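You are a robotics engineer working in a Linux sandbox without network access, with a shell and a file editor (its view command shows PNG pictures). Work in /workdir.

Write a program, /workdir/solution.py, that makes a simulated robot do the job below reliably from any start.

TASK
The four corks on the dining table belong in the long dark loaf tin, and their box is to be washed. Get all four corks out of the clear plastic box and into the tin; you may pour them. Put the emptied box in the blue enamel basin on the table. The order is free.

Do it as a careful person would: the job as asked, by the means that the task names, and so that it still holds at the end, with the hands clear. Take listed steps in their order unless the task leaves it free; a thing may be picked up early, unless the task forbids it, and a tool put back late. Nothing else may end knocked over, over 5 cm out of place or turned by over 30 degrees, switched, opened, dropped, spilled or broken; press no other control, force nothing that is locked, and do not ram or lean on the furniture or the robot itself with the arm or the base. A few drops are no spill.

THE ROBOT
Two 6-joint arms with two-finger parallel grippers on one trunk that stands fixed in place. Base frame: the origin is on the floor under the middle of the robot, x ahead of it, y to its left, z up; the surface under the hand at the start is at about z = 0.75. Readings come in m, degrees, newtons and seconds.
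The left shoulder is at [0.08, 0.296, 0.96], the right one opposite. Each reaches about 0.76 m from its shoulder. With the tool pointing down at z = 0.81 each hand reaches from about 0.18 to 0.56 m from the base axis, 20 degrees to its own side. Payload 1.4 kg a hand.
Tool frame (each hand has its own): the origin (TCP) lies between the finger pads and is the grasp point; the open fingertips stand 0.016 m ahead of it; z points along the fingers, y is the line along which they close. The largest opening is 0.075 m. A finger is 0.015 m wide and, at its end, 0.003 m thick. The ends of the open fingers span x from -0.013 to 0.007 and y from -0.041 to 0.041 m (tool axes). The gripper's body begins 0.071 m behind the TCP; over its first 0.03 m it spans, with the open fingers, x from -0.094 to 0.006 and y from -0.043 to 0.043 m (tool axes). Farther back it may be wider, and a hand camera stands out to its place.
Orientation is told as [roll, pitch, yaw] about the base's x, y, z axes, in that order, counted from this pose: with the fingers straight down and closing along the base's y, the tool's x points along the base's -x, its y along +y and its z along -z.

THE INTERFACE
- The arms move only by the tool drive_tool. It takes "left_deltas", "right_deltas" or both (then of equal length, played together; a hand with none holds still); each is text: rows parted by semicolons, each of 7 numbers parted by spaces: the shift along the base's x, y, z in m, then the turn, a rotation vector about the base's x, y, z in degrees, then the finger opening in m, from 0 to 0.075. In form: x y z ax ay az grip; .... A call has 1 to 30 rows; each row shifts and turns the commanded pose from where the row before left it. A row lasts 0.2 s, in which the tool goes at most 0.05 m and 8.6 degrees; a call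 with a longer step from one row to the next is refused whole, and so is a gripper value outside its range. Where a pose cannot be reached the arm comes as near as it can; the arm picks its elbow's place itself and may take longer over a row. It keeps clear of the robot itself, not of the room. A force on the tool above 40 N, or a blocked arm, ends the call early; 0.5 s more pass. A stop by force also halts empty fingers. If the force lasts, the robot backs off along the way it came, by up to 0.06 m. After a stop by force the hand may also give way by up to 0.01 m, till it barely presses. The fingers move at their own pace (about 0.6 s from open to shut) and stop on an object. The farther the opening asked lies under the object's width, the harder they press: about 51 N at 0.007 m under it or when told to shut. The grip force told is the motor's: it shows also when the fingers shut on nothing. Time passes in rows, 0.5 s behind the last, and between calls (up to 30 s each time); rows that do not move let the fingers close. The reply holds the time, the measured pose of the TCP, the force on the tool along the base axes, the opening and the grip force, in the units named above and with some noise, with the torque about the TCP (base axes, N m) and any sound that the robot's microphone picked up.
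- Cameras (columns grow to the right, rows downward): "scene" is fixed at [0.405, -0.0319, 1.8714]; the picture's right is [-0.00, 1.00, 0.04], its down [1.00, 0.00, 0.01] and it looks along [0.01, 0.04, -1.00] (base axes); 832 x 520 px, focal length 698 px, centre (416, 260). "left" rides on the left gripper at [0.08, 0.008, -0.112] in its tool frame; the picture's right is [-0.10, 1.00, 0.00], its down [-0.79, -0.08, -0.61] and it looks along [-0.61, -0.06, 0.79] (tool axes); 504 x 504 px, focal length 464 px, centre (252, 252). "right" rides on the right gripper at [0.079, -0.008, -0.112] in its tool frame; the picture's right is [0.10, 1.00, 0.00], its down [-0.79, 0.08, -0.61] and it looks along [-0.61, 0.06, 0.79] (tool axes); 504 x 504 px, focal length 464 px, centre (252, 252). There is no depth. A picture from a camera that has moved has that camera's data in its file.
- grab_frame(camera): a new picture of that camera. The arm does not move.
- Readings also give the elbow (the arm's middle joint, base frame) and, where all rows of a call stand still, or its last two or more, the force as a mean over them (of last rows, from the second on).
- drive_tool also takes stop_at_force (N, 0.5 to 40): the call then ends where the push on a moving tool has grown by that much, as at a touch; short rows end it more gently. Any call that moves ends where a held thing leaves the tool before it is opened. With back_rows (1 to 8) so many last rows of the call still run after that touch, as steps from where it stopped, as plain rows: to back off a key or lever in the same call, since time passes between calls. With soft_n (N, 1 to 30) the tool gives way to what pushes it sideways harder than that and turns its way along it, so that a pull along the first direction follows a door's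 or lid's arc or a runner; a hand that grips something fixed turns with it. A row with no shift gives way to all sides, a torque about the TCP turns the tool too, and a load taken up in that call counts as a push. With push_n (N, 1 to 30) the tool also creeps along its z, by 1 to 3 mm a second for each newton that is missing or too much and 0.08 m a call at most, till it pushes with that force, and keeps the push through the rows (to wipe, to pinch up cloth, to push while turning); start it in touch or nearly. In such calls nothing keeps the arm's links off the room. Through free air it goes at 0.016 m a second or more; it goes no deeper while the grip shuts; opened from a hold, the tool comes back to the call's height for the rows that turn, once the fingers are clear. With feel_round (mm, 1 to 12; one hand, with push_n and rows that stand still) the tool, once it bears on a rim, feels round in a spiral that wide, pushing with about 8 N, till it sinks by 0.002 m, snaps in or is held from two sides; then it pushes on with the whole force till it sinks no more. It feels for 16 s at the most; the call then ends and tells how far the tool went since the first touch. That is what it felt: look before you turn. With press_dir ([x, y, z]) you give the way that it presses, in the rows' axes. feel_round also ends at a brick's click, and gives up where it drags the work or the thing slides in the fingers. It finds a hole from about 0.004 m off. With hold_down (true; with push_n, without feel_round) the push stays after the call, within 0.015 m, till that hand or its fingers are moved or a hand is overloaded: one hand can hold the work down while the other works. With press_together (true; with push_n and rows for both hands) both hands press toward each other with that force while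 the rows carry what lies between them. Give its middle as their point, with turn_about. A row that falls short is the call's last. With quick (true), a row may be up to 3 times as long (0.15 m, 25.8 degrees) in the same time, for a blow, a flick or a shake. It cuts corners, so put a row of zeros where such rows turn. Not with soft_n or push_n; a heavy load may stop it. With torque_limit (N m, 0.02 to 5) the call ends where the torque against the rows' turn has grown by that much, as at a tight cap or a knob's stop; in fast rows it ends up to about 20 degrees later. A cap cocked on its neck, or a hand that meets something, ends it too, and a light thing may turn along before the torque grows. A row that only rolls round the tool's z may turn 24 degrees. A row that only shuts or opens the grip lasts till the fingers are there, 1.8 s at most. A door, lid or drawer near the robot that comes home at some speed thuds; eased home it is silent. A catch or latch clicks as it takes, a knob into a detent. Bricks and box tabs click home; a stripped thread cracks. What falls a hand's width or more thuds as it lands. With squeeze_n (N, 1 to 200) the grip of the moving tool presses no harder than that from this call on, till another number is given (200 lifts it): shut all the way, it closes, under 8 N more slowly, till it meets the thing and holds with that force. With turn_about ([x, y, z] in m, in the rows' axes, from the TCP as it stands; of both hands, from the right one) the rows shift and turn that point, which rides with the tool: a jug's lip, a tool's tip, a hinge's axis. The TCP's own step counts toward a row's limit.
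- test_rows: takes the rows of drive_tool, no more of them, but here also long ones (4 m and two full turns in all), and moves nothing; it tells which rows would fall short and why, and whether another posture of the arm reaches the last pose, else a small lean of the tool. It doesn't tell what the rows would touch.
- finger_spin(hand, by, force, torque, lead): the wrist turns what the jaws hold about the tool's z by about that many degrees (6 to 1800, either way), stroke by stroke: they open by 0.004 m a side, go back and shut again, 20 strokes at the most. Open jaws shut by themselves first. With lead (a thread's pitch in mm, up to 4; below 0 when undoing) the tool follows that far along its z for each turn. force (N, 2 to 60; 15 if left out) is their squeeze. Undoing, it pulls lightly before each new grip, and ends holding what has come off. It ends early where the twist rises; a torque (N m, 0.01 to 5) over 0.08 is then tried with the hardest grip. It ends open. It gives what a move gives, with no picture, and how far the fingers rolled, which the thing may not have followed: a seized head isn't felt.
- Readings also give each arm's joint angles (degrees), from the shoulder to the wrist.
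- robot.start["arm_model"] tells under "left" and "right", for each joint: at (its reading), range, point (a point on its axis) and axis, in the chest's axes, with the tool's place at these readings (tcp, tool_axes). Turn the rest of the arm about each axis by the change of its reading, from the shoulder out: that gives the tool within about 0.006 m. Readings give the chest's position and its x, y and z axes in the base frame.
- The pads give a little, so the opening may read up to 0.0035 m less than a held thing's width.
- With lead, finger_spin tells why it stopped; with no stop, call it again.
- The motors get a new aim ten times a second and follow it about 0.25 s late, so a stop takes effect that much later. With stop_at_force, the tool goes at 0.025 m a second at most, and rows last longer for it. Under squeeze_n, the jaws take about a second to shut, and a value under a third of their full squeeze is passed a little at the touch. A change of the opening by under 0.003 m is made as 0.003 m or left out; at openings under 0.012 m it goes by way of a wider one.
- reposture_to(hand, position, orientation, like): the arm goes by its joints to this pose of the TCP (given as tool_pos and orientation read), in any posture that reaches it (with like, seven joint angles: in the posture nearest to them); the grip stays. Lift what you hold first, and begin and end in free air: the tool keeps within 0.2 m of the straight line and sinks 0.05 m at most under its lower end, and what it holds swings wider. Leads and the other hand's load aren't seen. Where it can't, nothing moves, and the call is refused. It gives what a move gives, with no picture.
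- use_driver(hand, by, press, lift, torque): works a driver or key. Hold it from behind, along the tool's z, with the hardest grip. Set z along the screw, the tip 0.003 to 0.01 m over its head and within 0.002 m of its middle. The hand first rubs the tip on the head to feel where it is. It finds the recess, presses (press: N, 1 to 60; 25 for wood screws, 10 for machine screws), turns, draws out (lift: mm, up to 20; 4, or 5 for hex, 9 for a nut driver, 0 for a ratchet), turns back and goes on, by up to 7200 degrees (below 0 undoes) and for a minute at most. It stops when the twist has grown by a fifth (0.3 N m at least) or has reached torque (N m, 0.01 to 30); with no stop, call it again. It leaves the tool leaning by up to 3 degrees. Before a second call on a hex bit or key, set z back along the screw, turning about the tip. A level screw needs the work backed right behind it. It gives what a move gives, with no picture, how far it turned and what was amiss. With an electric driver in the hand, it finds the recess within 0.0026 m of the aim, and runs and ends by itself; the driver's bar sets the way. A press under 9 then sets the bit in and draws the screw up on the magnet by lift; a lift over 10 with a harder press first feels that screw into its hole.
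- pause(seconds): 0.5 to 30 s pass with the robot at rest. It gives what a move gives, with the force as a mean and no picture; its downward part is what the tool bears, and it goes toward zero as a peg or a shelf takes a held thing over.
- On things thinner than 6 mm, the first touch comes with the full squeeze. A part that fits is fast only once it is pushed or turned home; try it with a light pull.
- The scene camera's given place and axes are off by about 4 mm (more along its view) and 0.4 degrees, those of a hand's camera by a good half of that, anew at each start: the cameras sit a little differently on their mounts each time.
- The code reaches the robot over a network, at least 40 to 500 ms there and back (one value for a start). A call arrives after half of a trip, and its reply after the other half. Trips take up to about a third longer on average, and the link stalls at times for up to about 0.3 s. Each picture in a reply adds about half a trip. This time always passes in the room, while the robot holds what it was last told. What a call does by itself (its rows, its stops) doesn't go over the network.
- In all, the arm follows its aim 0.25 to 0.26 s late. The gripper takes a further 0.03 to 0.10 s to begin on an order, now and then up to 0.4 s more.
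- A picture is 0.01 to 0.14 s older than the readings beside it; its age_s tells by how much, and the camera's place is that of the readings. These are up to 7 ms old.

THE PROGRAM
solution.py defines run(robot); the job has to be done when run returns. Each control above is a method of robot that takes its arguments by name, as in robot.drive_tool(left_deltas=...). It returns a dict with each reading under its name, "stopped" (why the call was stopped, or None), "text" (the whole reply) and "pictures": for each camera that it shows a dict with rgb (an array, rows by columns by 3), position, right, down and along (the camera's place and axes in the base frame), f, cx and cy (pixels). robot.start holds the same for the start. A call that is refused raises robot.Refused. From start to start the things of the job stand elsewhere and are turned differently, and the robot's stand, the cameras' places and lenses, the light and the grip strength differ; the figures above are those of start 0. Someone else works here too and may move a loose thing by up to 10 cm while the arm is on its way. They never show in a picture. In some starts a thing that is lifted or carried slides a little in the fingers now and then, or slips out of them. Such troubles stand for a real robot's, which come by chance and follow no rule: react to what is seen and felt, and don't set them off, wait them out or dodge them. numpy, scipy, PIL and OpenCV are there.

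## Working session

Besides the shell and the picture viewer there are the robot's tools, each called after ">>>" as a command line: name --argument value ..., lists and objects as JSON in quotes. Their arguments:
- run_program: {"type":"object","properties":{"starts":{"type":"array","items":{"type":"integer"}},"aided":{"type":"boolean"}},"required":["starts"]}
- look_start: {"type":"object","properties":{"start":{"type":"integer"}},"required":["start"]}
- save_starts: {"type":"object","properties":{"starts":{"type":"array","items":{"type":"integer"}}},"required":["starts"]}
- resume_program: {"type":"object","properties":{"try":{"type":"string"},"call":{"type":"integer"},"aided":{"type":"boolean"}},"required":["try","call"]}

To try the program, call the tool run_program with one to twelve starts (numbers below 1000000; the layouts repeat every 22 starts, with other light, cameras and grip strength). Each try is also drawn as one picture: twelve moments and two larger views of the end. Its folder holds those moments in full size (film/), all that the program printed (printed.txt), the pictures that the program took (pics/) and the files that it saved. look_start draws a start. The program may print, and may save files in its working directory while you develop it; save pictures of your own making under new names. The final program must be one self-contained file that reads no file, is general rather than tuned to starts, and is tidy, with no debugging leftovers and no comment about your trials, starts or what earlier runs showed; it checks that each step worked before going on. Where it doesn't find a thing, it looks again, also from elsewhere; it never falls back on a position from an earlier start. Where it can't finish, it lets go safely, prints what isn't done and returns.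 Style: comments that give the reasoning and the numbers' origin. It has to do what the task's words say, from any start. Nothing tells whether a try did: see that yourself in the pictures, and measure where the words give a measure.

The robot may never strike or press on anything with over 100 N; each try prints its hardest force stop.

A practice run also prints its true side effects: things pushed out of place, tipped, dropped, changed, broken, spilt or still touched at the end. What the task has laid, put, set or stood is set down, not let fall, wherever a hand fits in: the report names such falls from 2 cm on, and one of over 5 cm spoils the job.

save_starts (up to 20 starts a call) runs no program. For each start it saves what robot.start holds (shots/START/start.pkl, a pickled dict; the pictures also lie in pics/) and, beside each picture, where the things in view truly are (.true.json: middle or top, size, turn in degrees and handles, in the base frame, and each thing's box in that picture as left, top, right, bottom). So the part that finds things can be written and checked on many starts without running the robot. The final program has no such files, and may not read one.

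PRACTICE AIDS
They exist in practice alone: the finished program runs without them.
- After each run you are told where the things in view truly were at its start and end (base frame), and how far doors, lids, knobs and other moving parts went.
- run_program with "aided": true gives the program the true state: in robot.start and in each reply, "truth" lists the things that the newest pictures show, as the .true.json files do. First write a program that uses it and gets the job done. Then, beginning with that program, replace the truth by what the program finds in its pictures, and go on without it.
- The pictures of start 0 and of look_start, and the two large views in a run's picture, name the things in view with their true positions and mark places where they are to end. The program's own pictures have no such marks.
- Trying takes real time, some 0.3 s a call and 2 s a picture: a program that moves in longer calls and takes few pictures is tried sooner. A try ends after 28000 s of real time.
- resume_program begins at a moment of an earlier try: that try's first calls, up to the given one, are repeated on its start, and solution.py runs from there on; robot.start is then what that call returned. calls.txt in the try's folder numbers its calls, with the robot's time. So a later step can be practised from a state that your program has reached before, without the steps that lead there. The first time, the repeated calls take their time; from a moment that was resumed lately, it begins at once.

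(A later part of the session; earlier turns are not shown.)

>>> run_program --starts '[0,1,2,3,4,5,6,7,9,10,11,12]' --aided true

```text
start 0: the program ran to its end; ended at 78 s after 50 calls; force stops 0; side effects: none; picture: runs/008_start0/film.png
truly, at the start (base frame, m): cork middle [0.5, 0.06, 0.768], turned 90.0 degrees; loaf tin middle [0.476, -0.185, 0.785], turned 49.0 degrees; cork middle [0.5, 0.12, 0.768], turned 90.0 degrees; cork middle [0.44, 0.06, 0.768], turned 90.0 degrees; cork middle [0.44, 0.12, 0.768], turned 90.0 degrees; food box middle [0.47, 0.09, 0.785], turned 90.0 degrees; enamel basin middle [0.49, 0.35, 0.786], turned 90.0 degrees
truly, at the end (base frame, m): cork middle [0.481, -0.221, 0.768], turned -11.0 degrees; loaf tin middle [0.476, -0.185, 0.785], turned 49.0 degrees; cork middle [0.454, -0.258, 0.768], turned 134.0 degrees; cork middle [0.414, -0.251, 0.768], turned -116.0 degrees; cork middle [0.423, -0.22, 0.768], turned 155.0 degrees; food box middle [0.49, 0.347, 0.809], turned 95.0 degrees; enamel basin middle [0.49, 0.35, 0.786], turned 90.0 degrees; napkin middle [0.41, -0.5, 0.752], its own corners [[0.486, -0.577, 0.751], [0.487, -0.57, 0.752], [0.482, -0.572, 0.753], [0.48, -0.573, 0.754]], 26% lying open
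8] w 0.04 0.1   
           co(481,-221,768|-11,82) ti(476,-185,785|49,0) co(454,-258,768|134,82) co(414,-251,768|-116,82) co(423,-220,768|155,180) bo(473,91,785|92,0) ba(490,350,786|90,0)
 62.3 l down [477.  26. 807.] err [ 1. -3.  7.] F [-2.0, 0.5, 1.4] w 0.04 0.1   
           co(481,-221,768|-11,82) ti(476,-185,785|49,0) co(454,-258,768|134,82) co(414,-251,768|-116,82) co(423,-220,768|155,180) bo(473,91,785|92,0) ba(490,350,786|90,0)
 63.5 l grip [477.  26. 806.] err [ 1. -3.  7.] F [-0.8, 0.5, 0.9] w 0.012 0.0   
           co(481,-221,768|-11,82) ti(476,-185,785|49,0) co(454,-258,768|134,82) co(414,-251,768|-116,82) co(423,-220,768|155,180) bo(473,90,785|92,0) ba(490,350,786|90,0)
 64.6 l grip [477.  26. 806.] err [ 1. -3.  6.] F [-2.6, 1.2, 1.7] w 0.0022 51.1   
           co(481,-221,768|-11,82) ti(476,-185,785|49,0) co(454,-258,768|134,82) co(414,-251,768|-116,82) co(423,-220,768|155,180) bo(474,86,785|92,0) ba(490,350,786|90,0)
 66.6 l lift [475.  29. 898.] err [ -1.  -0. -12.] F [-0.1, -0.3, -3.1] w 0.0022 51.1   
           co(481,-221,768|-11,82) ti(476,-185,785|49,0) co(454,-258,768|134,82) co(414,-251,768|-116,82) co(423,-220,768|155,180) bo(470,88,878|92,2) ba(490,350,786|90,0)
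 69.5 l carry [491. 286. 898.] err [-2. -1. -2.] F [3.1, 0.0, 0.2] w 0.0022 50.9   
           co(481,-221,768|-11,82) ti(476,-185,785|49,0) co(454,-258,768|134,82) co(414,-251,768|-116,82) co(423,-220,768|155,180) bo(487,348,879|92,2) ba(490,350,786|90,0)
 71.6 l lower [495. 286. 836.] err [ 1. -1.  4.] F [-0.3, -0.4, 1.4] w 0.0022 50.9   
           co(481,-221,768|-11,82) ti(476,-185,785|49,0) co(454,-258,768|134,82) co(414,-251,768|-116,82) co(423,-220,768|155,180) bo(491,348,817|92,2) ba(490,350,786|90,0)
 73.0 l open [494. 286. 835.] err [ 1. -0.  4.] F [-2.7, 1.5, 0.8] w 0.0402 0.1   
           co(481,-221,768|-11,82) ti(476,-185,785|49,0) co(454,-258,768|134,82) co(414,-251,768|-116,82) co(423,-220,768|155,180) bo(490,347,809|95,1) ba(490,350,786|90,0)
 74.6 l out [494. 286. 924.] err [ 1. -0. -8.] F [0.1, 0.6, -1.8] w 0.0402 0.0   
           co(481,-221,768|-11,82) ti(476,-185,785|49,0) co(454,-258,768|134,82) co(414,-251,768|-116,82) co(423,-220,768|155,180) bo(490,347,809|95,1) ba(490,350,786|90,0)
 77.8 l park [ 222.  479. 1019.] err [ 2. -1. -1.] F [1.2, -0.9, -1.7] w 0.0402 0.1   
           co(481,-221,768|-11,82) ti(476,-185,785|49,0) co(454,-258,768|134,82) co(414,-251,768|-116,82) co(423,-220,768|155,180) bo(490,347,809|95,1) ba(490,350,786|90,0)

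start 1: the program ran to its end; ended at 78 s after 50 calls; force stops 0; side effects: none; picture: runs/008_start1/film.png
truly, at the start (base frame, m): cork middle [0.55, -0.04, 0.768], turned 90.0 degrees; loaf tin middle [0.444, -0.312, 0.785], turned 9.0 degrees; cork middle [0.55, 0.02, 0.768], turned 90.0 degrees; cork middle [0.49, -0.04, 0.768], turned 90.0 degrees; cork middle [0.49, 0.02, 0.768], turned 90.0 degrees; food box middle [0.52, -0.01, 0.785], turned 90.0 degrees; enamel basin middle [0.54, 0.25, 0.786], turned 90.0 degrees
truly, at the end (base frame, m): cork middle [0.386, -0.339, 0.768], turned 165.0 degrees; loaf tin middle [0.444, -0.312, 0.785], turned 9.0 degrees; cork middle [0.364, -0.293, 0.768], turned -81.0 degrees; cork middle [0.359, -0.322, 0.768], turned 93.0 degrees; cork middle [0.526, -0.268, 0.768], turned -93.0 degrees; food box middle [0.542, 0.25, 0.809], turned 91.0 degrees; enamel basin middle [0.54, 0.25, 0.786], turned 90.0 degrees; napkin middle [0.46, -0.6, 0.752], its own corners [[0.536, -0.677, 0.751], [0.537, -0.67, 0.752], [0.532, -0.672, 0.753], [0.53, -0.673, 0.754]], 26% lying open
[520.  46. 868.] err [-0. -3.  0.] F [2.5, -2.0, -0.2] w 0.0399 0.1   
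           co(386,-339,768|165,82) ti(444,-312,785|9,0) co(364,-293,768|-81,82) co(359,-322,768|93,82) co(526,-268,768|-93,82) bo(519,-15,785|89,0) ba(540,250,786|90,0)
 62.8 l down [521.  48. 816.] err [ 1. -4.  9.] F [-0.2, 0.1, 1.6] w 0.0399 0.1   
           co(386,-339,768|165,82) ti(444,-312,785|9,0) co(364,-293,768|-81,82) co(359,-322,768|93,82) co(526,-268,768|-93,82) bo(519,-15,785|89,0) ba(540,250,786|90,0)
 64.0 l grip [521.  48. 814.] err [ 1. -3.  6.] F [-6.1, 2.9, -0.2] w 0.0119 0.0   
           co(386,-339,768|165,82) ti(444,-312,785|9,0) co(364,-293,768|-81,82) co(359,-322,768|93,82) co(526,-268,768|-93,82) bo(519,-9,785|89,0) ba(540,250,786|90,0)
 65.1 l grip [522.  47. 815.] err [ 1. -5.  7.] F [-1.5, 0.5, 3.7] w 0.0023 52.7   
           co(386,-339,768|165,82) ti(444,-312,785|9,0) co(364,-293,768|-81,82) co(359,-322,768|93,82) co(526,-268,768|-93,82) bo(520,-6,785|90,0) ba(540,250,786|90,0)
 67.1 l lift [520.  53. 919.] err [0. 1. 2.] F [-4.0, 3.4, -1.5] w 0.002 53.6   
           co(386,-339,768|165,82) ti(444,-312,785|9,0) co(364,-293,768|-81,82) co(359,-322,768|93,82) co(526,-268,768|-93,82) bo(512,0,886|91,2) ba(540,250,786|90,0)
 70.0 l carry [541. 316. 901.] err [-0.  2.  1.] F [2.4, -0.6, 0.5] w 0.002 53.1   
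           co(386,-339,768|165,82) ti(444,-312,785|9,0) co(364,-293,768|-81,82) co(359,-322,768|93,82) co(526,-268,768|-93,82) bo(539,251,872|92,2) ba(540,250,786|90,0)
 72.0 l lower [544. 314. 838.] err [3. 2. 8.] F [0.5, -0.2, 2.7] w 0.002 53.3   
           co(386,-339,768|165,82) ti(444,-312,785|9,0) co(364,-293,768|-81,82) co(359,-322,768|93,82) co(526,-268,768|-93,82) bo(543,250,810|91,1) ba(540,250,786|90,0)
 73.3 l open [543. 313. 834.] err [1. 1. 5.] F [-4.9, -0.5, 1.4] w 0.0403 0.0   
           co(386,-339,768|165,82) ti(444,-312,785|9,0) co(364,-293,768|-81,82) co(359,-322,768|93,82) co(526,-268,768|-93,82) bo(542,250,809|91,1) ba(540,250,786|90,0)
 74.9 l out [540. 313. 921.] err [-1.  1. -8.] F [-3.6, 0.8, -2.9] w 0.0403 0.1   
           co(386,-339,768|165,82) ti(444,-312,785|9,0) co(364,-293,768|-81,82) co(359,-322,768|93,82) co(526,-268,768|-93,82) bo(542,250,809|91,1) ba(540,250,786|90,0)
 78.3 l park [ 221.  483. 1021.] err [1. 3. 1.] F [3.5, 2.1, 2.2] w 0.0403 0.1   
           co(386,-339,768|165,82) ti(444,-312,785|9,0) co(364,-293,768|-81,82) co(359,-322,768|93,82) co(526,-268,768|-93,82) bo(542,250,809|91,1) ba(540,250,786|90,0)

start 2: the program ran to its end; ended at 86 s after 50 calls; force stops 0; side effects: none; picture: runs/008_start2/film.png
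truly, at the start (base frame, m): cork middle [0.5, 0.01, 0.768], turned 90.0 degrees; loaf tin middle [0.383, -0.192, 0.785], turned -161.0 degrees; cork middle [0.5, 0.07, 0.768], turned 90.0 degrees; cork middle [0.44, 0.01, 0.768], turned 90.0 degrees; cork middle [0.44, 0.07, 0.768], turned 90.0 degrees; food box middle [0.47, 0.04, 0.785], turned 90.0 degrees; enamel basin middle [0.49, 0.3, 0.786], turned 90.0 degrees
truly, at the end (base frame, m): cork middle [0.319, -0.219, 0.768], turned -147.0 degrees; loaf tin middle [0.383, -0.192, 0.785], turned -161.0 degrees; cork middle [0.393, -0.193, 0.768], turned 164.0 degrees; cork middle [0.294, -0.198, 0.768], turned 101.0 degrees; cork middle [0.465, -0.165, 0.768], turned 53.0 degrees; food box middle [0.49, 0.3, 0.809], turned 89.0 degrees; enamel basin middle [0.49, 0.3, 0.786], turned 90.0 degrees; napkin middle [0.41, -0.55, 0.752], its own corners [[0.486, -0.627, 0.751], [0.487, -0.62, 0.752], [0.482, -0.622, 0.753], [0.48, -0.623, 0.754]], 26% lying open; fork middle [0.55, -0.53, 0.752], turned 90.0 degrees
 w 0.04 0.1   
           co(319,-219,768|-147,82) ti(383,-192,785|-161,0) co(393,-193,768|164,180) co(294,-198,768|101,82) co(465,-165,768|53,82) bo(469,38,785|89,0) ba(490,300,786|90,0)
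 68.6 l down [470. 101. 806.] err [ 0. -1.  5.] F [-0.4, -1.0, 3.4] w 0.04 0.0   
           co(319,-219,768|-147,82) ti(383,-192,785|-161,0) co(393,-193,768|164,180) co(294,-198,768|101,82) co(465,-165,768|53,82) bo(469,38,785|89,0) ba(490,300,786|90,0)
 69.9 l grip [470. 102. 805.] err [ 0. -0.  3.] F [1.0, -1.2, 0.7] w 0.012 0.0   
           co(319,-219,768|-147,82) ti(383,-192,785|-161,0) co(393,-193,768|164,180) co(294,-198,768|101,82) co(465,-165,768|53,82) bo(469,42,785|89,0) ba(490,300,786|90,0)
 71.2 l grip [470. 101. 804.] err [ 0. -1.  3.] F [0.6, 0.6, 1.6] w 0.0022 55.0   
           co(319,-219,768|-147,82) ti(383,-192,785|-161,0) co(393,-193,768|164,180) co(294,-198,768|101,82) co(465,-165,768|53,82) bo(470,45,785|89,0) ba(490,300,786|90,0)
 73.3 l lift [466. 103. 901.] err [ -4.   2. -10.] F [-0.3, 0.3, -2.3] w 0.002 54.9   
           co(319,-219,768|-147,82) ti(383,-192,785|-161,0) co(393,-193,768|164,180) co(294,-198,768|101,82) co(465,-165,768|53,82) bo(465,47,879|89,2) ba(490,300,786|90,0)
 76.6 l carry [490. 365. 903.] err [-1.  1.  3.] F [1.5, -0.6, 1.4] w 0.002 54.8   
           co(319,-219,768|-147,82) ti(383,-192,785|-161,0) co(393,-193,768|164,180) co(294,-198,768|101,82) co(465,-165,768|53,82) bo(488,300,883|89,0) ba(490,300,786|90,0)
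 79.2 l lower [491. 365. 829.] err [-1.  2.  2.] F [-0.2, -0.5, 1.6] w 0.002 54.6   
           co(319,-219,768|-147,82) ti(383,-192,785|-161,0) co(393,-193,768|164,180) co(294,-198,768|101,82) co(465,-165,768|53,82) bo(490,300,810|89,0) ba(490,300,786|90,0)
 80.7 l open [491. 365. 829.] err [-1.  2.  2.] F [-2.3, -0.4, 1.3] w 0.04 0.0   
           co(319,-219,768|-147,82) ti(383,-192,785|-161,0) co(393,-193,768|164,180) co(294,-198,768|101,82) co(465,-165,768|53,82) bo(490,300,809|89,0) ba(490,300,786|90,0)
 82.4 l out [488. 364. 918.] err [-4.  1. -9.] F [0.4, 0.1, -2.1] w 0.04 0.0   
           co(319,-219,768|-147,82) ti(383,-192,785|-161,0) co(393,-193,768|164,180) co(294,-198,768|101,82) co(465,-165,768|53,82) bo(490,300,809|89,0) ba(490,300,786|90,0)
 85.5 l park [ 218.  479. 1015.] err [-2. -1. -5.] F [1.2, -0.4, -0.3] w 0.04 0.1   
           co(319,-219,768|-147,82) ti(383,-192,785|-161,0) co(393,-193,768|164,180) co(294,-198,768|101,82) co(465,-165,768|53,82) bo(490,300,809|89,0) ba(490,300,786|90,0)

start 3: the program ran to its end; ended at 103 s after 50 calls; force stops 0; side effects: none; picture: runs/008_start3/film.png
truly, at the start (base frame, m): cork middle [0.5, 0.01, 0.768], turned 90.0 degrees; loaf tin middle [0.432, -0.296, 0.785], turned 91.0 degrees; cork middle [0.5, 0.07, 0.768], turned 90.0 degrees; cork middle [0.44, 0.01, 0.768], turned 90.0 degrees; cork middle [0.44, 0.07, 0.768], turned 90.0 degrees; food box middle [0.47, 0.04, 0.785], turned 90.0 degrees; enamel basin middle [0.49, 0.3, 0.786], turned 90.0 degrees; pepper shaker middle [0.65, -0.21, 0.792], turned 90.0 degrees; salt shaker middle [0.65, -0.27, 0.792], turned 90.0 degrees
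truly, at the end (base frame, m): cork middle [0.408, -0.368, 0.768], turned -117.0 degrees; loaf tin middle [0.432, -0.296, 0.785], turned 90.0 degrees; cork middle [0.46, -0.388, 0.775], turned -57.0 degrees; cork middle [0.459, -0.285, 0.768], turned -136.0 degrees; cork middle [0.441, -0.368, 0.768], turned -63.0 degrees; food box middle [0.487, 0.301, 0.809], turned 89.0 degrees; enamel basin middle [0.49, 0.3, 0.786], turned 90.0 degrees; napkin middle [0.41, -0.55, 0.752], its own corners [[0.486, -0.627, 0.751], [0.487, -0.62, 0.752], [0.481, -0.622, 0.753], [0.48, -0.623, 0.754]], 26% lying open; fork middle [0.55, -0.53, 0.752], turned 90.0 degrees
.0   
           co(408,-368,768|-117,180) ti(432,-296,785|90,0) co(460,-388,775|-57,138) co(459,-285,768|-136,82) co(441,-368,768|-63,180) bo(469,46,785|90,0) ba(490,300,786|90,0)
 81.3 l down [470. 110. 807.] err [5. 0. 6.] F [1.1, 0.4, 2.3] w 0.0399 0.1   
           co(408,-368,768|-117,180) ti(432,-296,785|90,0) co(460,-388,775|-57,138) co(459,-285,768|-136,82) co(441,-368,768|-63,180) bo(469,46,785|90,0) ba(490,300,786|90,0)
 82.9 l grip [469. 110. 806.] err [4. 0. 4.] F [-2.1, 1.6, 1.4] w 0.012 0.1   
           co(408,-368,768|-117,180) ti(432,-296,785|90,0) co(460,-388,775|-57,138) co(459,-285,768|-136,82) co(441,-368,768|-63,180) bo(469,50,785|90,0) ba(490,300,786|90,0)
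 84.6 l grip [471. 108. 807.] err [ 6. -2.  5.] F [1.6, 0.3, 3.2] w 0.0023 49.7   
           co(408,-368,768|-117,180) ti(432,-296,785|90,0) co(460,-388,775|-57,138) co(459,-285,768|-136,82) co(441,-368,768|-63,180) bo(469,52,786|88,1) ba(490,300,786|90,0)
 87.0 l lift [465. 112. 900.] err [ -0.   3. -11.] F [0.5, 0.4, -2.6] w 0.0021 50.1   
           co(408,-368,768|-117,180) ti(432,-296,785|90,0) co(460,-388,775|-57,138) co(459,-285,768|-136,82) co(441,-368,768|-63,180) bo(462,56,875|88,4) ba(490,300,786|90,0)
 90.9 l carry [491. 366. 904.] err [1. 2. 4.] F [-3.4, -0.9, 0.7] w 0.0021 50.1   
           co(408,-368,768|-117,180) ti(432,-296,785|90,0) co(460,-388,775|-57,138) co(459,-285,768|-136,82) co(441,-368,768|-63,180) bo(487,301,882|88,2) ba(490,300,786|90,0)
 94.5 l lower [492. 365. 832.] err [3. 3. 6.] F [1.2, 0.7, 1.6] w 0.0021 50.4   
           co(408,-368,768|-117,180) ti(432,-296,785|90,0) co(460,-388,775|-57,138) co(459,-285,768|-136,82) co(441,-368,768|-63,180) bo(487,301,810|88,2) ba(490,300,786|90,0)
 96.3 l open [492. 365. 832.] err [3. 3. 6.] F [0.6, 1.4, 1.1] w 0.0401 0.1   
           co(408,-368,768|-117,180) ti(432,-296,785|90,0) co(460,-388,775|-57,138) co(459,-285,768|-136,82) co(441,-368,768|-63,180) bo(487,301,809|89,1) ba(490,300,786|90,0)
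 98.3 l out [488. 365. 918.] err [-1.  3. -8.] F [-0.2, 0.3, -2.2] w 0.0401 0.0   
           co(408,-368,768|-117,180) ti(432,-296,785|90,0) co(460,-388,775|-57,138) co(459,-285,768|-136,82) co(441,-368,768|-63,180) bo(487,301,809|89,1) ba(490,300,786|90,0)
101.7 l park [ 223.  481. 1017.] err [ 3.  1. -3.] F [1.9, 0.4, 0.4] w 0.0401 0.1   
           co(408,-368,768|-117,180) ti(432,-296,785|90,0) co(460,-388,775|-57,138) co(459,-285,768|-136,82) co(441,-368,768|-63,180) bo(487,301,809|89,1) ba(490,300,786|90,0)

start 4: the program ran to its end; ended at 78 s after 50 calls; force stops 0; side effects: none; picture: runs/008_start4/film.png
truly, at the start (base frame, m): cork middle [0.55, -0.04, 0.768], turned 90.0 degrees; loaf tin middle [0.46, -0.306, 0.785], turned -111.0 degrees; cork middle [0.55, 0.02, 0.768], turned 90.0 degrees; cork middle [0.49, -0.04, 0.768], turned 90.0 degrees; cork middle [0.49, 0.02, 0.768], turned 90.0 degrees; food box middle [0.52, -0.01, 0.785], turned 90.0 degrees; enamel basin middle [0.54, 0.25, 0.786], turned 90.0 degrees
truly, at the end (base frame, m): cork middle [0.472, -0.217, 0.768], turned 12.0 degrees; loaf tin middle [0.46, -0.306, 0.785], turned -111.0 degrees; cork middle [0.486, -0.256, 0.768], turned 39.0 degrees; cork middle [0.495, -0.289, 0.768], turned 90.0 degrees; cork middle [0.451, -0.248, 0.768], turned -157.0 degrees; food box middle [0.541, -0.003, 0.785], turned 93.0 degrees; enamel basin middle [0.54, 0.25, 0.786], turned 90.0 degrees; napkin middle [0.46, -0.6, 0.752], its own corners [[0.536, -0.677, 0.751], [0.537, -0.67, 0.752], [0.532, -0.672, 0.753], [0.53, -0.673, 0.754]], 26% lying open
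ft hand out of reach, approached as far as the arm can: row 2 (row 2: the arm can't take that pose from this posture; short by 0.014 m and 0.0 degrees)"] 
           co(472,-217,768|12,0) ti(460,-306,785|-111,0) co(486,-256,768|39,82) co(495,-289,768|90,82) co(451,-248,768|-157,180) bo(541,-3,785|93,0) ba(540,250,786|90,0)
 64.1 l grip [500.   4. 919.] err [1. 1. 0.] F [-1.0, 0.4, -0.1] w 0.0121 0.0   
           co(472,-217,768|12,0) ti(460,-306,785|-111,0) co(486,-256,768|39,82) co(495,-289,768|90,82) co(451,-248,768|-157,180) bo(541,-3,785|93,0) ba(540,250,786|90,0)
 65.3 l grip [500.   4. 919.] err [1. 0. 0.] F [-1.5, 1.5, 1.0] w 0.0 42.3   
           co(472,-217,768|12,0) ti(460,-306,785|-111,0) co(486,-256,768|39,82) co(495,-289,768|90,82) co(451,-248,768|-157,180) bo(541,-3,785|93,0) ba(540,250,786|90,0)
 66.1 l lift [500.   4. 919.] err [   1.    1. -110.] F [-0.4, 0.1, 0.5] w 0.0 42.5  ["left hand out of reach, approached as far as the arm can: row 1 (row 1: the arm can't take that pose from this posture; short by 0.015 m and 0.0 degrees)"] 
           co(472,-217,768|12,0) ti(460,-306,785|-111,0) co(486,-256,768|39,82) co(495,-289,768|90,82) co(451,-248,768|-157,180) bo(541,-3,785|93,0) ba(540,250,786|90,0)
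 68.6 l carry [538. 191. 891.] err [-5.  5. -9.] F [11.8, -2.6, 1.0] w 0.0 42.2   
           co(472,-217,768|12,0) ti(460,-306,785|-111,0) co(486,-256,768|39,82) co(495,-289,768|90,82) co(451,-248,768|-157,180) bo(541,-3,785|93,0) ba(540,250,786|90,0)
 70.7 l lower [546. 187. 844.] err [-2.  6.  5.] F [0.5, 0.3, 1.8] w 0.0 42.6   
           co(472,-217,768|12,0) ti(460,-306,785|-111,0) co(486,-256,768|39,82) co(495,-289,768|90,82) co(451,-248,768|-157,180) bo(541,-3,785|93,0) ba(540,250,786|90,0)
 72.1 l open [546. 187. 843.] err [-2.  6.  3.] F [-1.0, 0.7, 0.9] w 0.04 0.0   
           co(472,-217,768|12,0) ti(460,-306,785|-111,0) co(486,-256,768|39,82) co(495,-289,768|90,82) co(451,-248,768|-157,180) bo(541,-3,785|93,0) ba(540,250,786|90,0)
 73.6 l out [547. 189. 943.] err [-2.  8.  4.] F [-7.7, 2.7, -1.9] w 0.04 0.1   
           co(472,-217,768|12,0) ti(460,-306,785|-111,0) co(486,-256,768|39,82) co(495,-289,768|90,82) co(451,-248,768|-157,180) bo(541,-3,785|93,0) ba(540,250,786|90,0)
 77.6 l park [ 216.  485. 1014.] err [-4.  5. -6.] F [-0.2, -3.6, -3.4] w 0.04 0.0   
           co(472,-217,768|12,0) ti(460,-306,785|-111,0) co(486,-256,768|39,82) co(495,-289,768|90,82) co(451,-248,768|-157,180) bo(541,-3,785|93,0) ba(540,250,786|90,0)

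start 5: the program ran to its end; ended at 98 s after 50 calls; force stops 0; side effects: none; picture: runs/008_start5/film.png
truly, at the start (base frame, m): cork middle [0.5, 0.01, 0.768], turned 90.0 degrees; loaf tin middle [0.362, -0.2, 0.785], turned 38.0 degrees; cork middle [0.5, 0.07, 0.768], turned 90.0 degrees; cork middle [0.44, 0.01, 0.768], turned 90.0 degrees; cork middle [0.44, 0.07, 0.768], turned 90.0 degrees; food box middle [0.47, 0.04, 0.785], turned 90.0 degrees; enamel basin middle [0.49, 0.3, 0.786], turned 90.0 degrees
truly, at the end (base frame, m): cork middle [0.328, -0.191, 0.768], turned -31.0 degrees; loaf tin middle [0.362, -0.2, 0.785], turned 38.0 degrees; cork middle [0.393, -0.21, 0.772], turned 36.0 degrees; cork middle [0.281, -0.241, 0.768], turned -126.0 degrees; cork middle [0.37, -0.235, 0.768], turned 49.0 degrees; food box middle [0.486, 0.301, 0.809], turned 87.0 degrees; enamel basin middle [0.49, 0.3, 0.786], turned 90.0 degrees; napkin middle [0.41, -0.55, 0.752], its own corners [[0.486, -0.627, 0.751], [0.487, -0.62, 0.752], [0.482, -0.622, 0.753], [0.48, -0.623, 0.754]], 26% lying open; fork middle [0.55, -0.53, 0.752], turned 90.0 degrees
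[ 1. -1.  6.] F [0.2, 1.0, 1.5] w 0.04 0.0   
           co(328,-191,768|-31,180) ti(362,-200,785|38,0) co(393,-210,772|36,41) co(281,-241,768|-126,82) co(370,-235,768|49,82) bo(471,42,785|90,0) ba(490,300,786|90,0)
 78.1 l down [472. 106. 808.] err [ 2. -2.  6.] F [0.8, 0.4, 1.7] w 0.04 0.1   
           co(328,-191,768|-31,180) ti(362,-200,785|38,0) co(393,-210,772|36,41) co(281,-241,768|-126,82) co(370,-235,768|49,82) bo(471,42,785|90,0) ba(490,300,786|90,0)
 79.6 l grip [472. 106. 806.] err [ 2. -1.  4.] F [-0.6, -0.2, 1.3] w 0.012 0.0   
           co(328,-191,768|-31,180) ti(362,-200,785|38,0) co(393,-210,772|36,41) co(281,-241,768|-126,82) co(370,-235,768|49,82) bo(471,43,785|90,0) ba(490,300,786|90,0)
 81.1 l grip [473. 104. 807.] err [ 3. -4.  5.] F [0.9, 0.2, 3.1] w 0.0025 50.1   
           co(328,-191,768|-31,180) ti(362,-200,785|38,0) co(393,-210,772|36,41) co(281,-241,768|-126,82) co(370,-235,768|49,82) bo(468,44,786|87,1) ba(490,300,786|90,0)
 83.4 l lift [466. 108. 900.] err [ -4.   0. -12.] F [1.1, 0.4, -1.1] w 0.0022 49.6   
           co(328,-191,768|-31,180) ti(362,-200,785|38,0) co(393,-210,772|36,41) co(281,-241,768|-126,82) co(370,-235,768|49,82) bo(461,50,874|87,4) ba(490,300,786|90,0)
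 87.1 l carry [488. 366. 903.] err [-2.  2.  3.] F [0.2, 0.8, 1.9] w 0.0022 50.3   
           co(328,-191,768|-31,180) ti(362,-200,785|38,0) co(393,-210,772|36,41) co(281,-241,768|-126,82) co(370,-235,768|49,82) bo(482,302,880|88,3) ba(490,300,786|90,0)
 90.3 l lower [492. 362. 834.] err [1. 0. 7.] F [-0.1, 1.5, 2.8] w 0.0022 50.0   
           co(328,-191,768|-31,180) ti(362,-200,785|38,0) co(393,-210,772|36,41) co(281,-241,768|-126,82) co(370,-235,768|49,82) bo(486,300,811|87,3) ba(490,300,786|90,0)
 92.0 l open [492. 362. 832.] err [1. 0. 6.] F [-0.2, 1.7, 1.5] w 0.0403 0.0   
           co(328,-191,768|-31,180) ti(362,-200,785|38,0) co(393,-210,772|36,41) co(281,-241,768|-126,82) co(370,-235,768|49,82) bo(486,301,809|87,1) ba(490,300,786|90,0)
 93.9 l out [489. 361. 919.] err [-3. -1. -8.] F [0.7, 0.8, -1.1] w 0.0403 0.2   
           co(328,-191,768|-31,180) ti(362,-200,785|38,0) co(393,-210,772|36,41) co(281,-241,768|-126,82) co(370,-235,768|49,82) bo(486,301,809|87,1) ba(490,300,786|90,0)
 97.2 l park [ 220.  478. 1016.] err [-0. -2. -4.] F [-0.2, -0.1, -2.1] w 0.0403 0.0   
           co(328,-191,768|-31,180) ti(362,-200,785|38,0) co(393,-210,772|36,41) co(281,-241,768|-126,82) co(370,-235,768|49,82) bo(486,301,809|87,1) ba(490,300,786|90,0)

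start 6: the program ran to its end; ended at 82 s after 50 calls; force stops 0; side effects: none; picture: runs/008_start6/film.png
truly, at the start (base frame, m): cork middle [0.45, 0.01, 0.768], turned 90.0 degrees; loaf tin middle [0.424, -0.242, 0.785], turned -122.0 degrees; cork middle [0.45, 0.07, 0.768], turned 90.0 degrees; cork middle [0.39, 0.01, 0.768], turned 90.0 degrees; cork middle [0.39, 0.07, 0.768], turned 90.0 degrees; food box middle [0.42, 0.04, 0.785], turned 90.0 degrees; enamel basin middle [0.44, 0.3, 0.786], turned 90.0 degrees; pepper shaker middle [0.6, -0.21, 0.792], turned 90.0 degrees
truly, at the end (base frame, m): cork middle [0.406, -0.27, 0.768], turned -6.0 degrees; loaf tin middle [0.424, -0.242, 0.785], turned -122.0 degrees; cork middle [0.445, -0.264, 0.768], turned -151.0 degrees; cork middle [0.367, -0.312, 0.768], turned 88.0 degrees; cork middle [0.416, -0.309, 0.768], turned -10.0 degrees; food box middle [0.442, 0.299, 0.809], turned 88.0 degrees; enamel basin middle [0.44, 0.3, 0.786], turned 90.0 degrees; napkin middle [0.36, -0.55, 0.752], its own corners [[0.436, -0.627, 0.751], [0.437, -0.62, 0.752], [0.432, -0.622, 0.753], [0.43, -0.623, 0.754]], 26% lying open; fork middle [0.5, -0.53, 0.752], turned 90.0 degrees
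    co(406,-270,768|-6,180) ti(424,-242,785|-122,0) co(445,-264,768|-151,180) co(367,-312,768|88,180) co(416,-309,768|-10,180) bo(426,55,785|87,0) ba(440,300,786|90,0)
 65.5 l down [423.  -8. 807.] err [ 2. -0.  5.] F [-0.6, -0.1, 1.9] w 0.0399 0.1   
           co(406,-270,768|-6,180) ti(424,-242,785|-122,0) co(445,-264,768|-151,180) co(367,-312,768|88,180) co(416,-309,768|-10,180) bo(426,55,785|87,0) ba(440,300,786|90,0)
 66.8 l grip [422.  -8. 806.] err [ 1. -1.  4.] F [-1.3, 0.5, 1.5] w 0.0122 0.1   
           co(406,-270,768|-6,180) ti(424,-242,785|-122,0) co(445,-264,768|-151,180) co(367,-312,768|88,180) co(416,-309,768|-10,180) bo(426,50,785|87,0) ba(440,300,786|90,0)
 68.0 l grip [423.  -7. 806.] err [2. 1. 4.] F [0.5, -1.5, 3.9] w 0.0027 52.6   
           co(406,-270,768|-6,180) ti(424,-242,785|-122,0) co(445,-264,768|-151,180) co(367,-312,768|88,180) co(416,-309,768|-10,180) bo(426,47,786|88,1) ba(440,300,786|90,0)
 70.1 l lift [420.  -4. 903.] err [-1.  3. -9.] F [-1.9, 2.0, -3.4] w 0.0023 52.7   
           co(406,-270,768|-6,180) ti(424,-242,785|-122,0) co(445,-264,768|-151,180) co(367,-312,768|88,180) co(416,-309,768|-10,180) bo(422,49,881|87,2) ba(440,300,786|90,0)
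 73.1 l carry [438. 235. 901.] err [ 2. -1.  1.] F [1.4, -2.1, 0.2] w 0.0023 53.3   
           co(406,-270,768|-6,180) ti(424,-242,785|-122,0) co(445,-264,768|-151,180) co(367,-312,768|88,180) co(416,-309,768|-10,180) bo(445,295,881|87,0) ba(440,300,786|90,0)
 75.4 l lower [436. 238. 832.] err [0. 1. 4.] F [0.4, -0.3, 1.0] w 0.0023 53.3   
           co(406,-270,768|-6,180) ti(424,-242,785|-122,0) co(445,-264,768|-151,180) co(367,-312,768|88,180) co(416,-309,768|-10,180) bo(443,299,813|87,0) ba(440,300,786|90,0)
 76.8 l open [436. 238. 832.] err [1. 1. 3.] F [0.8, -0.3, 1.3] w 0.0403 0.2   
           co(406,-270,768|-6,180) ti(424,-242,785|-122,0) co(445,-264,768|-151,180) co(367,-312,768|88,180) co(416,-309,768|-10,180) bo(442,299,809|88,1) ba(440,300,786|90,0)
 78.5 l out [433. 238. 925.] err [-2.  1. -4.] F [-0.6, -1.1, -1.7] w 0.0403 0.0   
           co(406,-270,768|-6,180) ti(424,-242,785|-122,0) co(445,-264,768|-151,180) co(367,-312,768|88,180) co(416,-309,768|-10,180) bo(442,299,809|88,1) ba(440,300,786|90,0)
 81.7 l park [ 217.  481. 1020.] err [-3.  1. -0.] F [-1.8, -2.4, -2.2] w 0.0403 0.0   
           co(406,-270,768|-6,180) ti(424,-242,785|-122,0) co(445,-264,768|-151,180) co(367,-312,768|88,180) co(416,-309,768|-10,180) bo(442,299,809|88,1) ba(440,300,786|90,0)

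start 7: the program ran to its end; ended at 85 s after 50 calls; force stops 0; side effects: none; picture: runs/008_start7/film.png
truly, at the start (base frame, m): cork middle [0.55, 0.06, 0.768], turned 90.0 degrees; loaf tin middle [0.46, -0.287, 0.785], turned 177.0 degrees; cork middle [0.55, 0.12, 0.768], turned 90.0 degrees; cork middle [0.49, 0.06, 0.768], turned 90.0 degrees; cork middle [0.49, 0.12, 0.768], turned 90.0 degrees; food box middle [0.52, 0.09, 0.785], turned 90.0 degrees; enamel basin middle [0.54, 0.35, 0.786], turned 90.0 degrees
truly, at the end (base frame, m): cork middle [0.494, -0.265, 0.768], turned -32.0 degrees; loaf tin middle [0.46, -0.287, 0.785], turned 177.0 degrees; cork middle [0.41, -0.263, 0.768], turned 18.0 degrees; cork middle [0.488, -0.3, 0.768], turned -144.0 degrees; cork middle [0.374, -0.283, 0.768], turned 7.0 degrees; food box middle [0.537, 0.352, 0.809], turned 85.0 degrees; enamel basin middle [0.54, 0.35, 0.786], turned 90.0 degrees; napkin middle [0.46, -0.5, 0.752], its own corners [[0.536, -0.577, 0.751], [0.537, -0.57, 0.752], [0.531, -0.572, 0.753], [0.53, -0.573, 0.754]], 26% lying open
. 0. 6.] F [0.9, -0.2, 2.3] w 0.04 0.0   
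           co(494,-265,768|-32,180) ti(460,-287,785|177,0) co(410,-263,768|18,82) co(488,-300,768|-144,82) co(374,-283,768|7,82) bo(521,88,785|89,0) ba(540,350,786|90,0)
 67.8 l down [523. 152. 808.] err [ 3. -0.  6.] F [-0.5, -0.2, 1.3] w 0.04 0.1   
           co(494,-265,768|-32,180) ti(460,-287,785|177,0) co(410,-263,768|18,82) co(488,-300,768|-144,82) co(374,-283,768|7,82) bo(521,88,785|89,0) ba(540,350,786|90,0)
 69.5 l grip [523. 152. 807.] err [ 2. -0.  5.] F [-2.6, 1.5, 1.2] w 0.012 0.0   
           co(494,-265,768|-32,180) ti(460,-287,785|177,0) co(410,-263,768|18,82) co(488,-300,768|-144,82) co(374,-283,768|7,82) bo(521,89,785|89,0) ba(540,350,786|90,0)
 70.9 l grip [524. 148. 809.] err [ 3. -3.  7.] F [0.1, 1.6, 3.8] w 0.0026 52.9   
           co(494,-265,768|-32,180) ti(460,-287,785|177,0) co(410,-263,768|18,82) co(488,-300,768|-144,82) co(374,-283,768|7,82) bo(517,90,786|84,1) ba(540,350,786|90,0)
 73.0 l lift [518. 153. 898.] err [ -3.   1. -13.] F [-0.1, 0.3, -3.0] w 0.0021 53.1   
           co(494,-265,768|-32,180) ti(460,-287,785|177,0) co(410,-263,768|18,82) co(488,-300,768|-144,82) co(374,-283,768|7,82) bo(511,95,871|85,5) ba(540,350,786|90,0)
 76.0 l carry [541. 416. 904.] err [-0.  2.  4.] F [1.9, -1.0, 1.5] w 0.0021 52.6   
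           co(494,-265,768|-32,180) ti(460,-287,785|177,0) co(410,-263,768|18,82) co(488,-300,768|-144,82) co(374,-283,768|7,82) bo(534,350,878|85,4) ba(540,350,786|90,0)
 78.3 l lower [544. 415. 837.] err [ 3.  3. 11.] F [0.7, 0.7, 3.3] w 0.0021 52.8   
           co(494,-265,768|-32,180) ti(460,-287,785|177,0) co(410,-263,768|18,82) co(488,-300,768|-144,82) co(374,-283,768|7,82) bo(537,351,811|85,4) ba(540,350,786|90,0)
 79.8 l open [543. 415. 833.] err [2. 3. 8.] F [-1.6, 0.3, 1.4] w 0.0403 0.1   
           co(494,-265,768|-32,180) ti(460,-287,785|177,0) co(410,-263,768|18,82) co(488,-300,768|-144,82) co(374,-283,768|7,82) bo(537,352,809|85,2) ba(540,350,786|90,0)
 81.4 l out [540. 414. 917.] err [-1.  2. -8.] F [-6.2, -1.2, -3.3] w 0.0403 0.0   
           co(494,-265,768|-32,180) ti(460,-287,785|177,0) co(410,-263,768|18,82) co(488,-300,768|-144,82) co(374,-283,768|7,82) bo(537,352,809|85,2) ba(540,350,786|90,0)
 84.7 l park [ 222.  481. 1020.] err [ 2.  1. -0.] F [1.7, 1.7, 1.4] w 0.0403 0.0   
           co(494,-265,768|-32,180) ti(460,-287,785|177,0) co(410,-263,768|18,82) co(488,-300,768|-144,82) co(374,-283,768|7,82) bo(537,352,809|85,2) ba(540,350,786|90,0)

start 9: the program ran to its end; ended at 84 s after 50 calls; force stops 0; side effects: none; picture: runs/008_start9/film.png
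truly, at the start (base frame, m): cork middle [0.45, 0.01, 0.768], turned 90.0 degrees; loaf tin middle [0.413, -0.2, 0.785], turned 52.0 degrees; cork middle [0.45, 0.07, 0.768], turned 90.0 degrees; cork middle [0.39, 0.01, 0.768], turned 90.0 degrees; cork middle [0.39, 0.07, 0.768], turned 90.0 degrees; food box middle [0.42, 0.04, 0.785], turned 90.0 degrees; enamel basin middle [0.44, 0.3, 0.786], turned 90.0 degrees; pepper shaker middle [0.6, -0.21, 0.792], turned 90.0 degrees; salt shaker middle [0.6, -0.27, 0.792], turned 90.0 degrees
truly, at the end (base frame, m): cork middle [0.39, -0.281, 0.768], turned 46.0 degrees; loaf tin middle [0.413, -0.2, 0.785], turned 52.0 degrees; cork middle [0.417, -0.245, 0.768], turned -60.0 degrees; cork middle [0.41, -0.217, 0.768], turned -157.0 degrees; cork middle [0.363, -0.274, 0.768], turned 157.0 degrees; food box middle [0.437, 0.3, 0.809], turned 91.0 degrees; enamel basin middle [0.44, 0.3, 0.786], turned 90.0 degrees; napkin middle [0.36, -0.55, 0.752], its own corners [[0.436, -0.627, 0.751], [0.437, -0.62, 0.752], [0.432, -0.622, 0.753], [0.43, -0.623, 0.754]], 26% lying open; fork middle [0.5, -0.53, 0.752], turned 90.0 degrees
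 err [ 3. -2.  7.] F [0.2, 0.3, 1.6] w 0.04 0.0   
           co(390,-281,768|46,0) ti(413,-200,785|52,0) co(417,-245,768|-60,82) co(410,-217,768|-157,82) co(363,-274,768|157,180) bo(427,26,785|93,0) ba(440,300,786|90,0)
 67.2 l down [422.  90. 807.] err [ 1. -2.  6.] F [0.3, 0.7, 1.8] w 0.04 0.0   
           co(390,-281,768|46,0) ti(413,-200,785|52,0) co(417,-245,768|-60,82) co(410,-217,768|-157,82) co(363,-274,768|157,180) bo(427,26,785|93,0) ba(440,300,786|90,0)
 68.5 l grip [421.  90. 807.] err [ 1. -2.  5.] F [0.4, -0.4, 2.1] w 0.012 0.0   
           co(390,-281,768|46,0) ti(413,-200,785|52,0) co(417,-245,768|-60,82) co(410,-217,768|-157,82) co(363,-274,768|157,180) bo(427,32,785|92,0) ba(440,300,786|90,0)
 69.8 l grip [423.  88. 808.] err [ 2. -4.  6.] F [0.3, 0.9, 3.6] w 0.0025 50.5   
           co(390,-281,768|46,0) ti(413,-200,785|52,0) co(417,-245,768|-60,82) co(410,-217,768|-157,82) co(363,-274,768|157,180) bo(427,33,786|91,1) ba(440,300,786|90,0)
 71.9 l lift [416.  94. 902.] err [-4.  2. -9.] F [0.6, 0.7, -2.9] w 0.0022 50.0   
           co(390,-281,768|46,0) ti(413,-200,785|52,0) co(417,-245,768|-60,82) co(410,-217,768|-157,82) co(363,-274,768|157,180) bo(419,40,875|92,5) ba(440,300,786|90,0)
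 75.3 l carry [437. 363. 906.] err [ 1. -1.  6.] F [-0.7, 0.4, 1.7] w 0.0022 49.8   
           co(390,-281,768|46,0) ti(413,-200,785|52,0) co(417,-245,768|-60,82) co(410,-217,768|-157,82) co(363,-274,768|157,180) bo(438,298,882|92,3) ba(440,300,786|90,0)
 78.0 l lower [437. 365. 832.] err [1. 0. 8.] F [-0.5, 0.3, 2.9] w 0.0022 50.7   
           co(390,-281,768|46,0) ti(413,-200,785|52,0) co(417,-245,768|-60,82) co(410,-217,768|-157,82) co(363,-274,768|157,180) bo(437,299,810|92,2) ba(440,300,786|90,0)
 79.5 l open [437. 365. 830.] err [1. 0. 6.] F [-0.2, 0.1, 2.7] w 0.0403 0.1   
           co(390,-281,768|46,0) ti(413,-200,785|52,0) co(417,-245,768|-60,82) co(410,-217,768|-157,82) co(363,-274,768|157,180) bo(437,300,809|91,1) ba(440,300,786|90,0)
 81.2 l out [433. 364. 917.] err [-3. -0. -7.] F [0.5, 0.1, -2.1] w 0.0403 0.1   
           co(390,-281,768|46,0) ti(413,-200,785|52,0) co(417,-245,768|-60,82) co(410,-217,768|-157,82) co(363,-274,768|157,180) bo(437,300,809|91,1) ba(440,300,786|90,0)
 83.9 l park [ 220.  479. 1016.] err [-0. -1. -4.] F [1.4, 0.2, -1.0] w 0.0403 0.0   
           co(390,-281,768|46,0) ti(413,-200,785|52,0) co(417,-245,768|-60,82) co(410,-217,768|-157,82) co(363,-274,768|157,180) bo(437,300,809|91,1) ba(440,300,786|90,0)

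start 10: the program ran to its end; ended at 89 s after 50 calls; force stops 0; side effects: none; picture: runs/008_start10/film.png
truly, at the start (base frame, m): cork middle [0.5, 0.06, 0.768], turned 90.0 degrees; loaf tin middle [0.363, -0.153, 0.785], turned -122.0 degrees; cork middle [0.5, 0.12, 0.768], turned 90.0 degrees; cork middle [0.44, 0.06, 0.768], turned 90.0 degrees; cork middle [0.44, 0.12, 0.768], turned 90.0 degrees; food box middle [0.47, 0.09, 0.785], turned 90.0 degrees; enamel basin middle [0.49, 0.35, 0.786], turned 90.0 degrees
truly, at the end (base frame, m): cork middle [0.33, -0.15, 0.768], turned 65.0 degrees; loaf tin middle [0.363, -0.153, 0.785], turned -122.0 degrees; cork middle [0.374, -0.191, 0.768], turned -19.0 degrees; cork middle [0.334, -0.196, 0.768], turned -33.0 degrees; cork middle [0.339, -0.243, 0.768], turned -90.0 degrees; food box middle [0.488, 0.351, 0.809], turned 97.0 degrees; enamel basin middle [0.49, 0.35, 0.786], turned 90.0 degrees; napkin middle [0.41, -0.5, 0.752], its own corners [[0.486, -0.577, 0.751], [0.487, -0.57, 0.752], [0.481, -0.572, 0.753], [0.48, -0.573, 0.754]], 26% lying open
  
           co(330,-150,768|65,82) ti(363,-153,785|-122,0) co(374,-191,768|-19,180) co(334,-196,768|-33,82) co(339,-243,768|-90,180) bo(475,94,785|93,0) ba(490,350,786|90,0)
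 71.0 l down [478.  29. 808.] err [ 0. -2.  8.] F [-0.5, -1.3, 2.0] w 0.04 0.1   
           co(330,-150,768|65,82) ti(363,-153,785|-122,0) co(374,-191,768|-19,180) co(334,-196,768|-33,82) co(339,-243,768|-90,180) bo(475,94,785|93,0) ba(490,350,786|90,0)
 72.3 l grip [477.  30. 804.] err [-1. -1.  5.] F [-1.5, 1.5, 0.3] w 0.012 0.0   
           co(330,-150,768|65,82) ti(363,-153,785|-122,0) co(374,-191,768|-19,180) co(334,-196,768|-33,82) co(339,-243,768|-90,180) bo(475,94,785|93,0) ba(490,350,786|90,0)
 73.7 l grip [478.  31. 804.] err [-0.  0.  4.] F [-1.0, 2.3, 0.5] w 0.0021 51.5   
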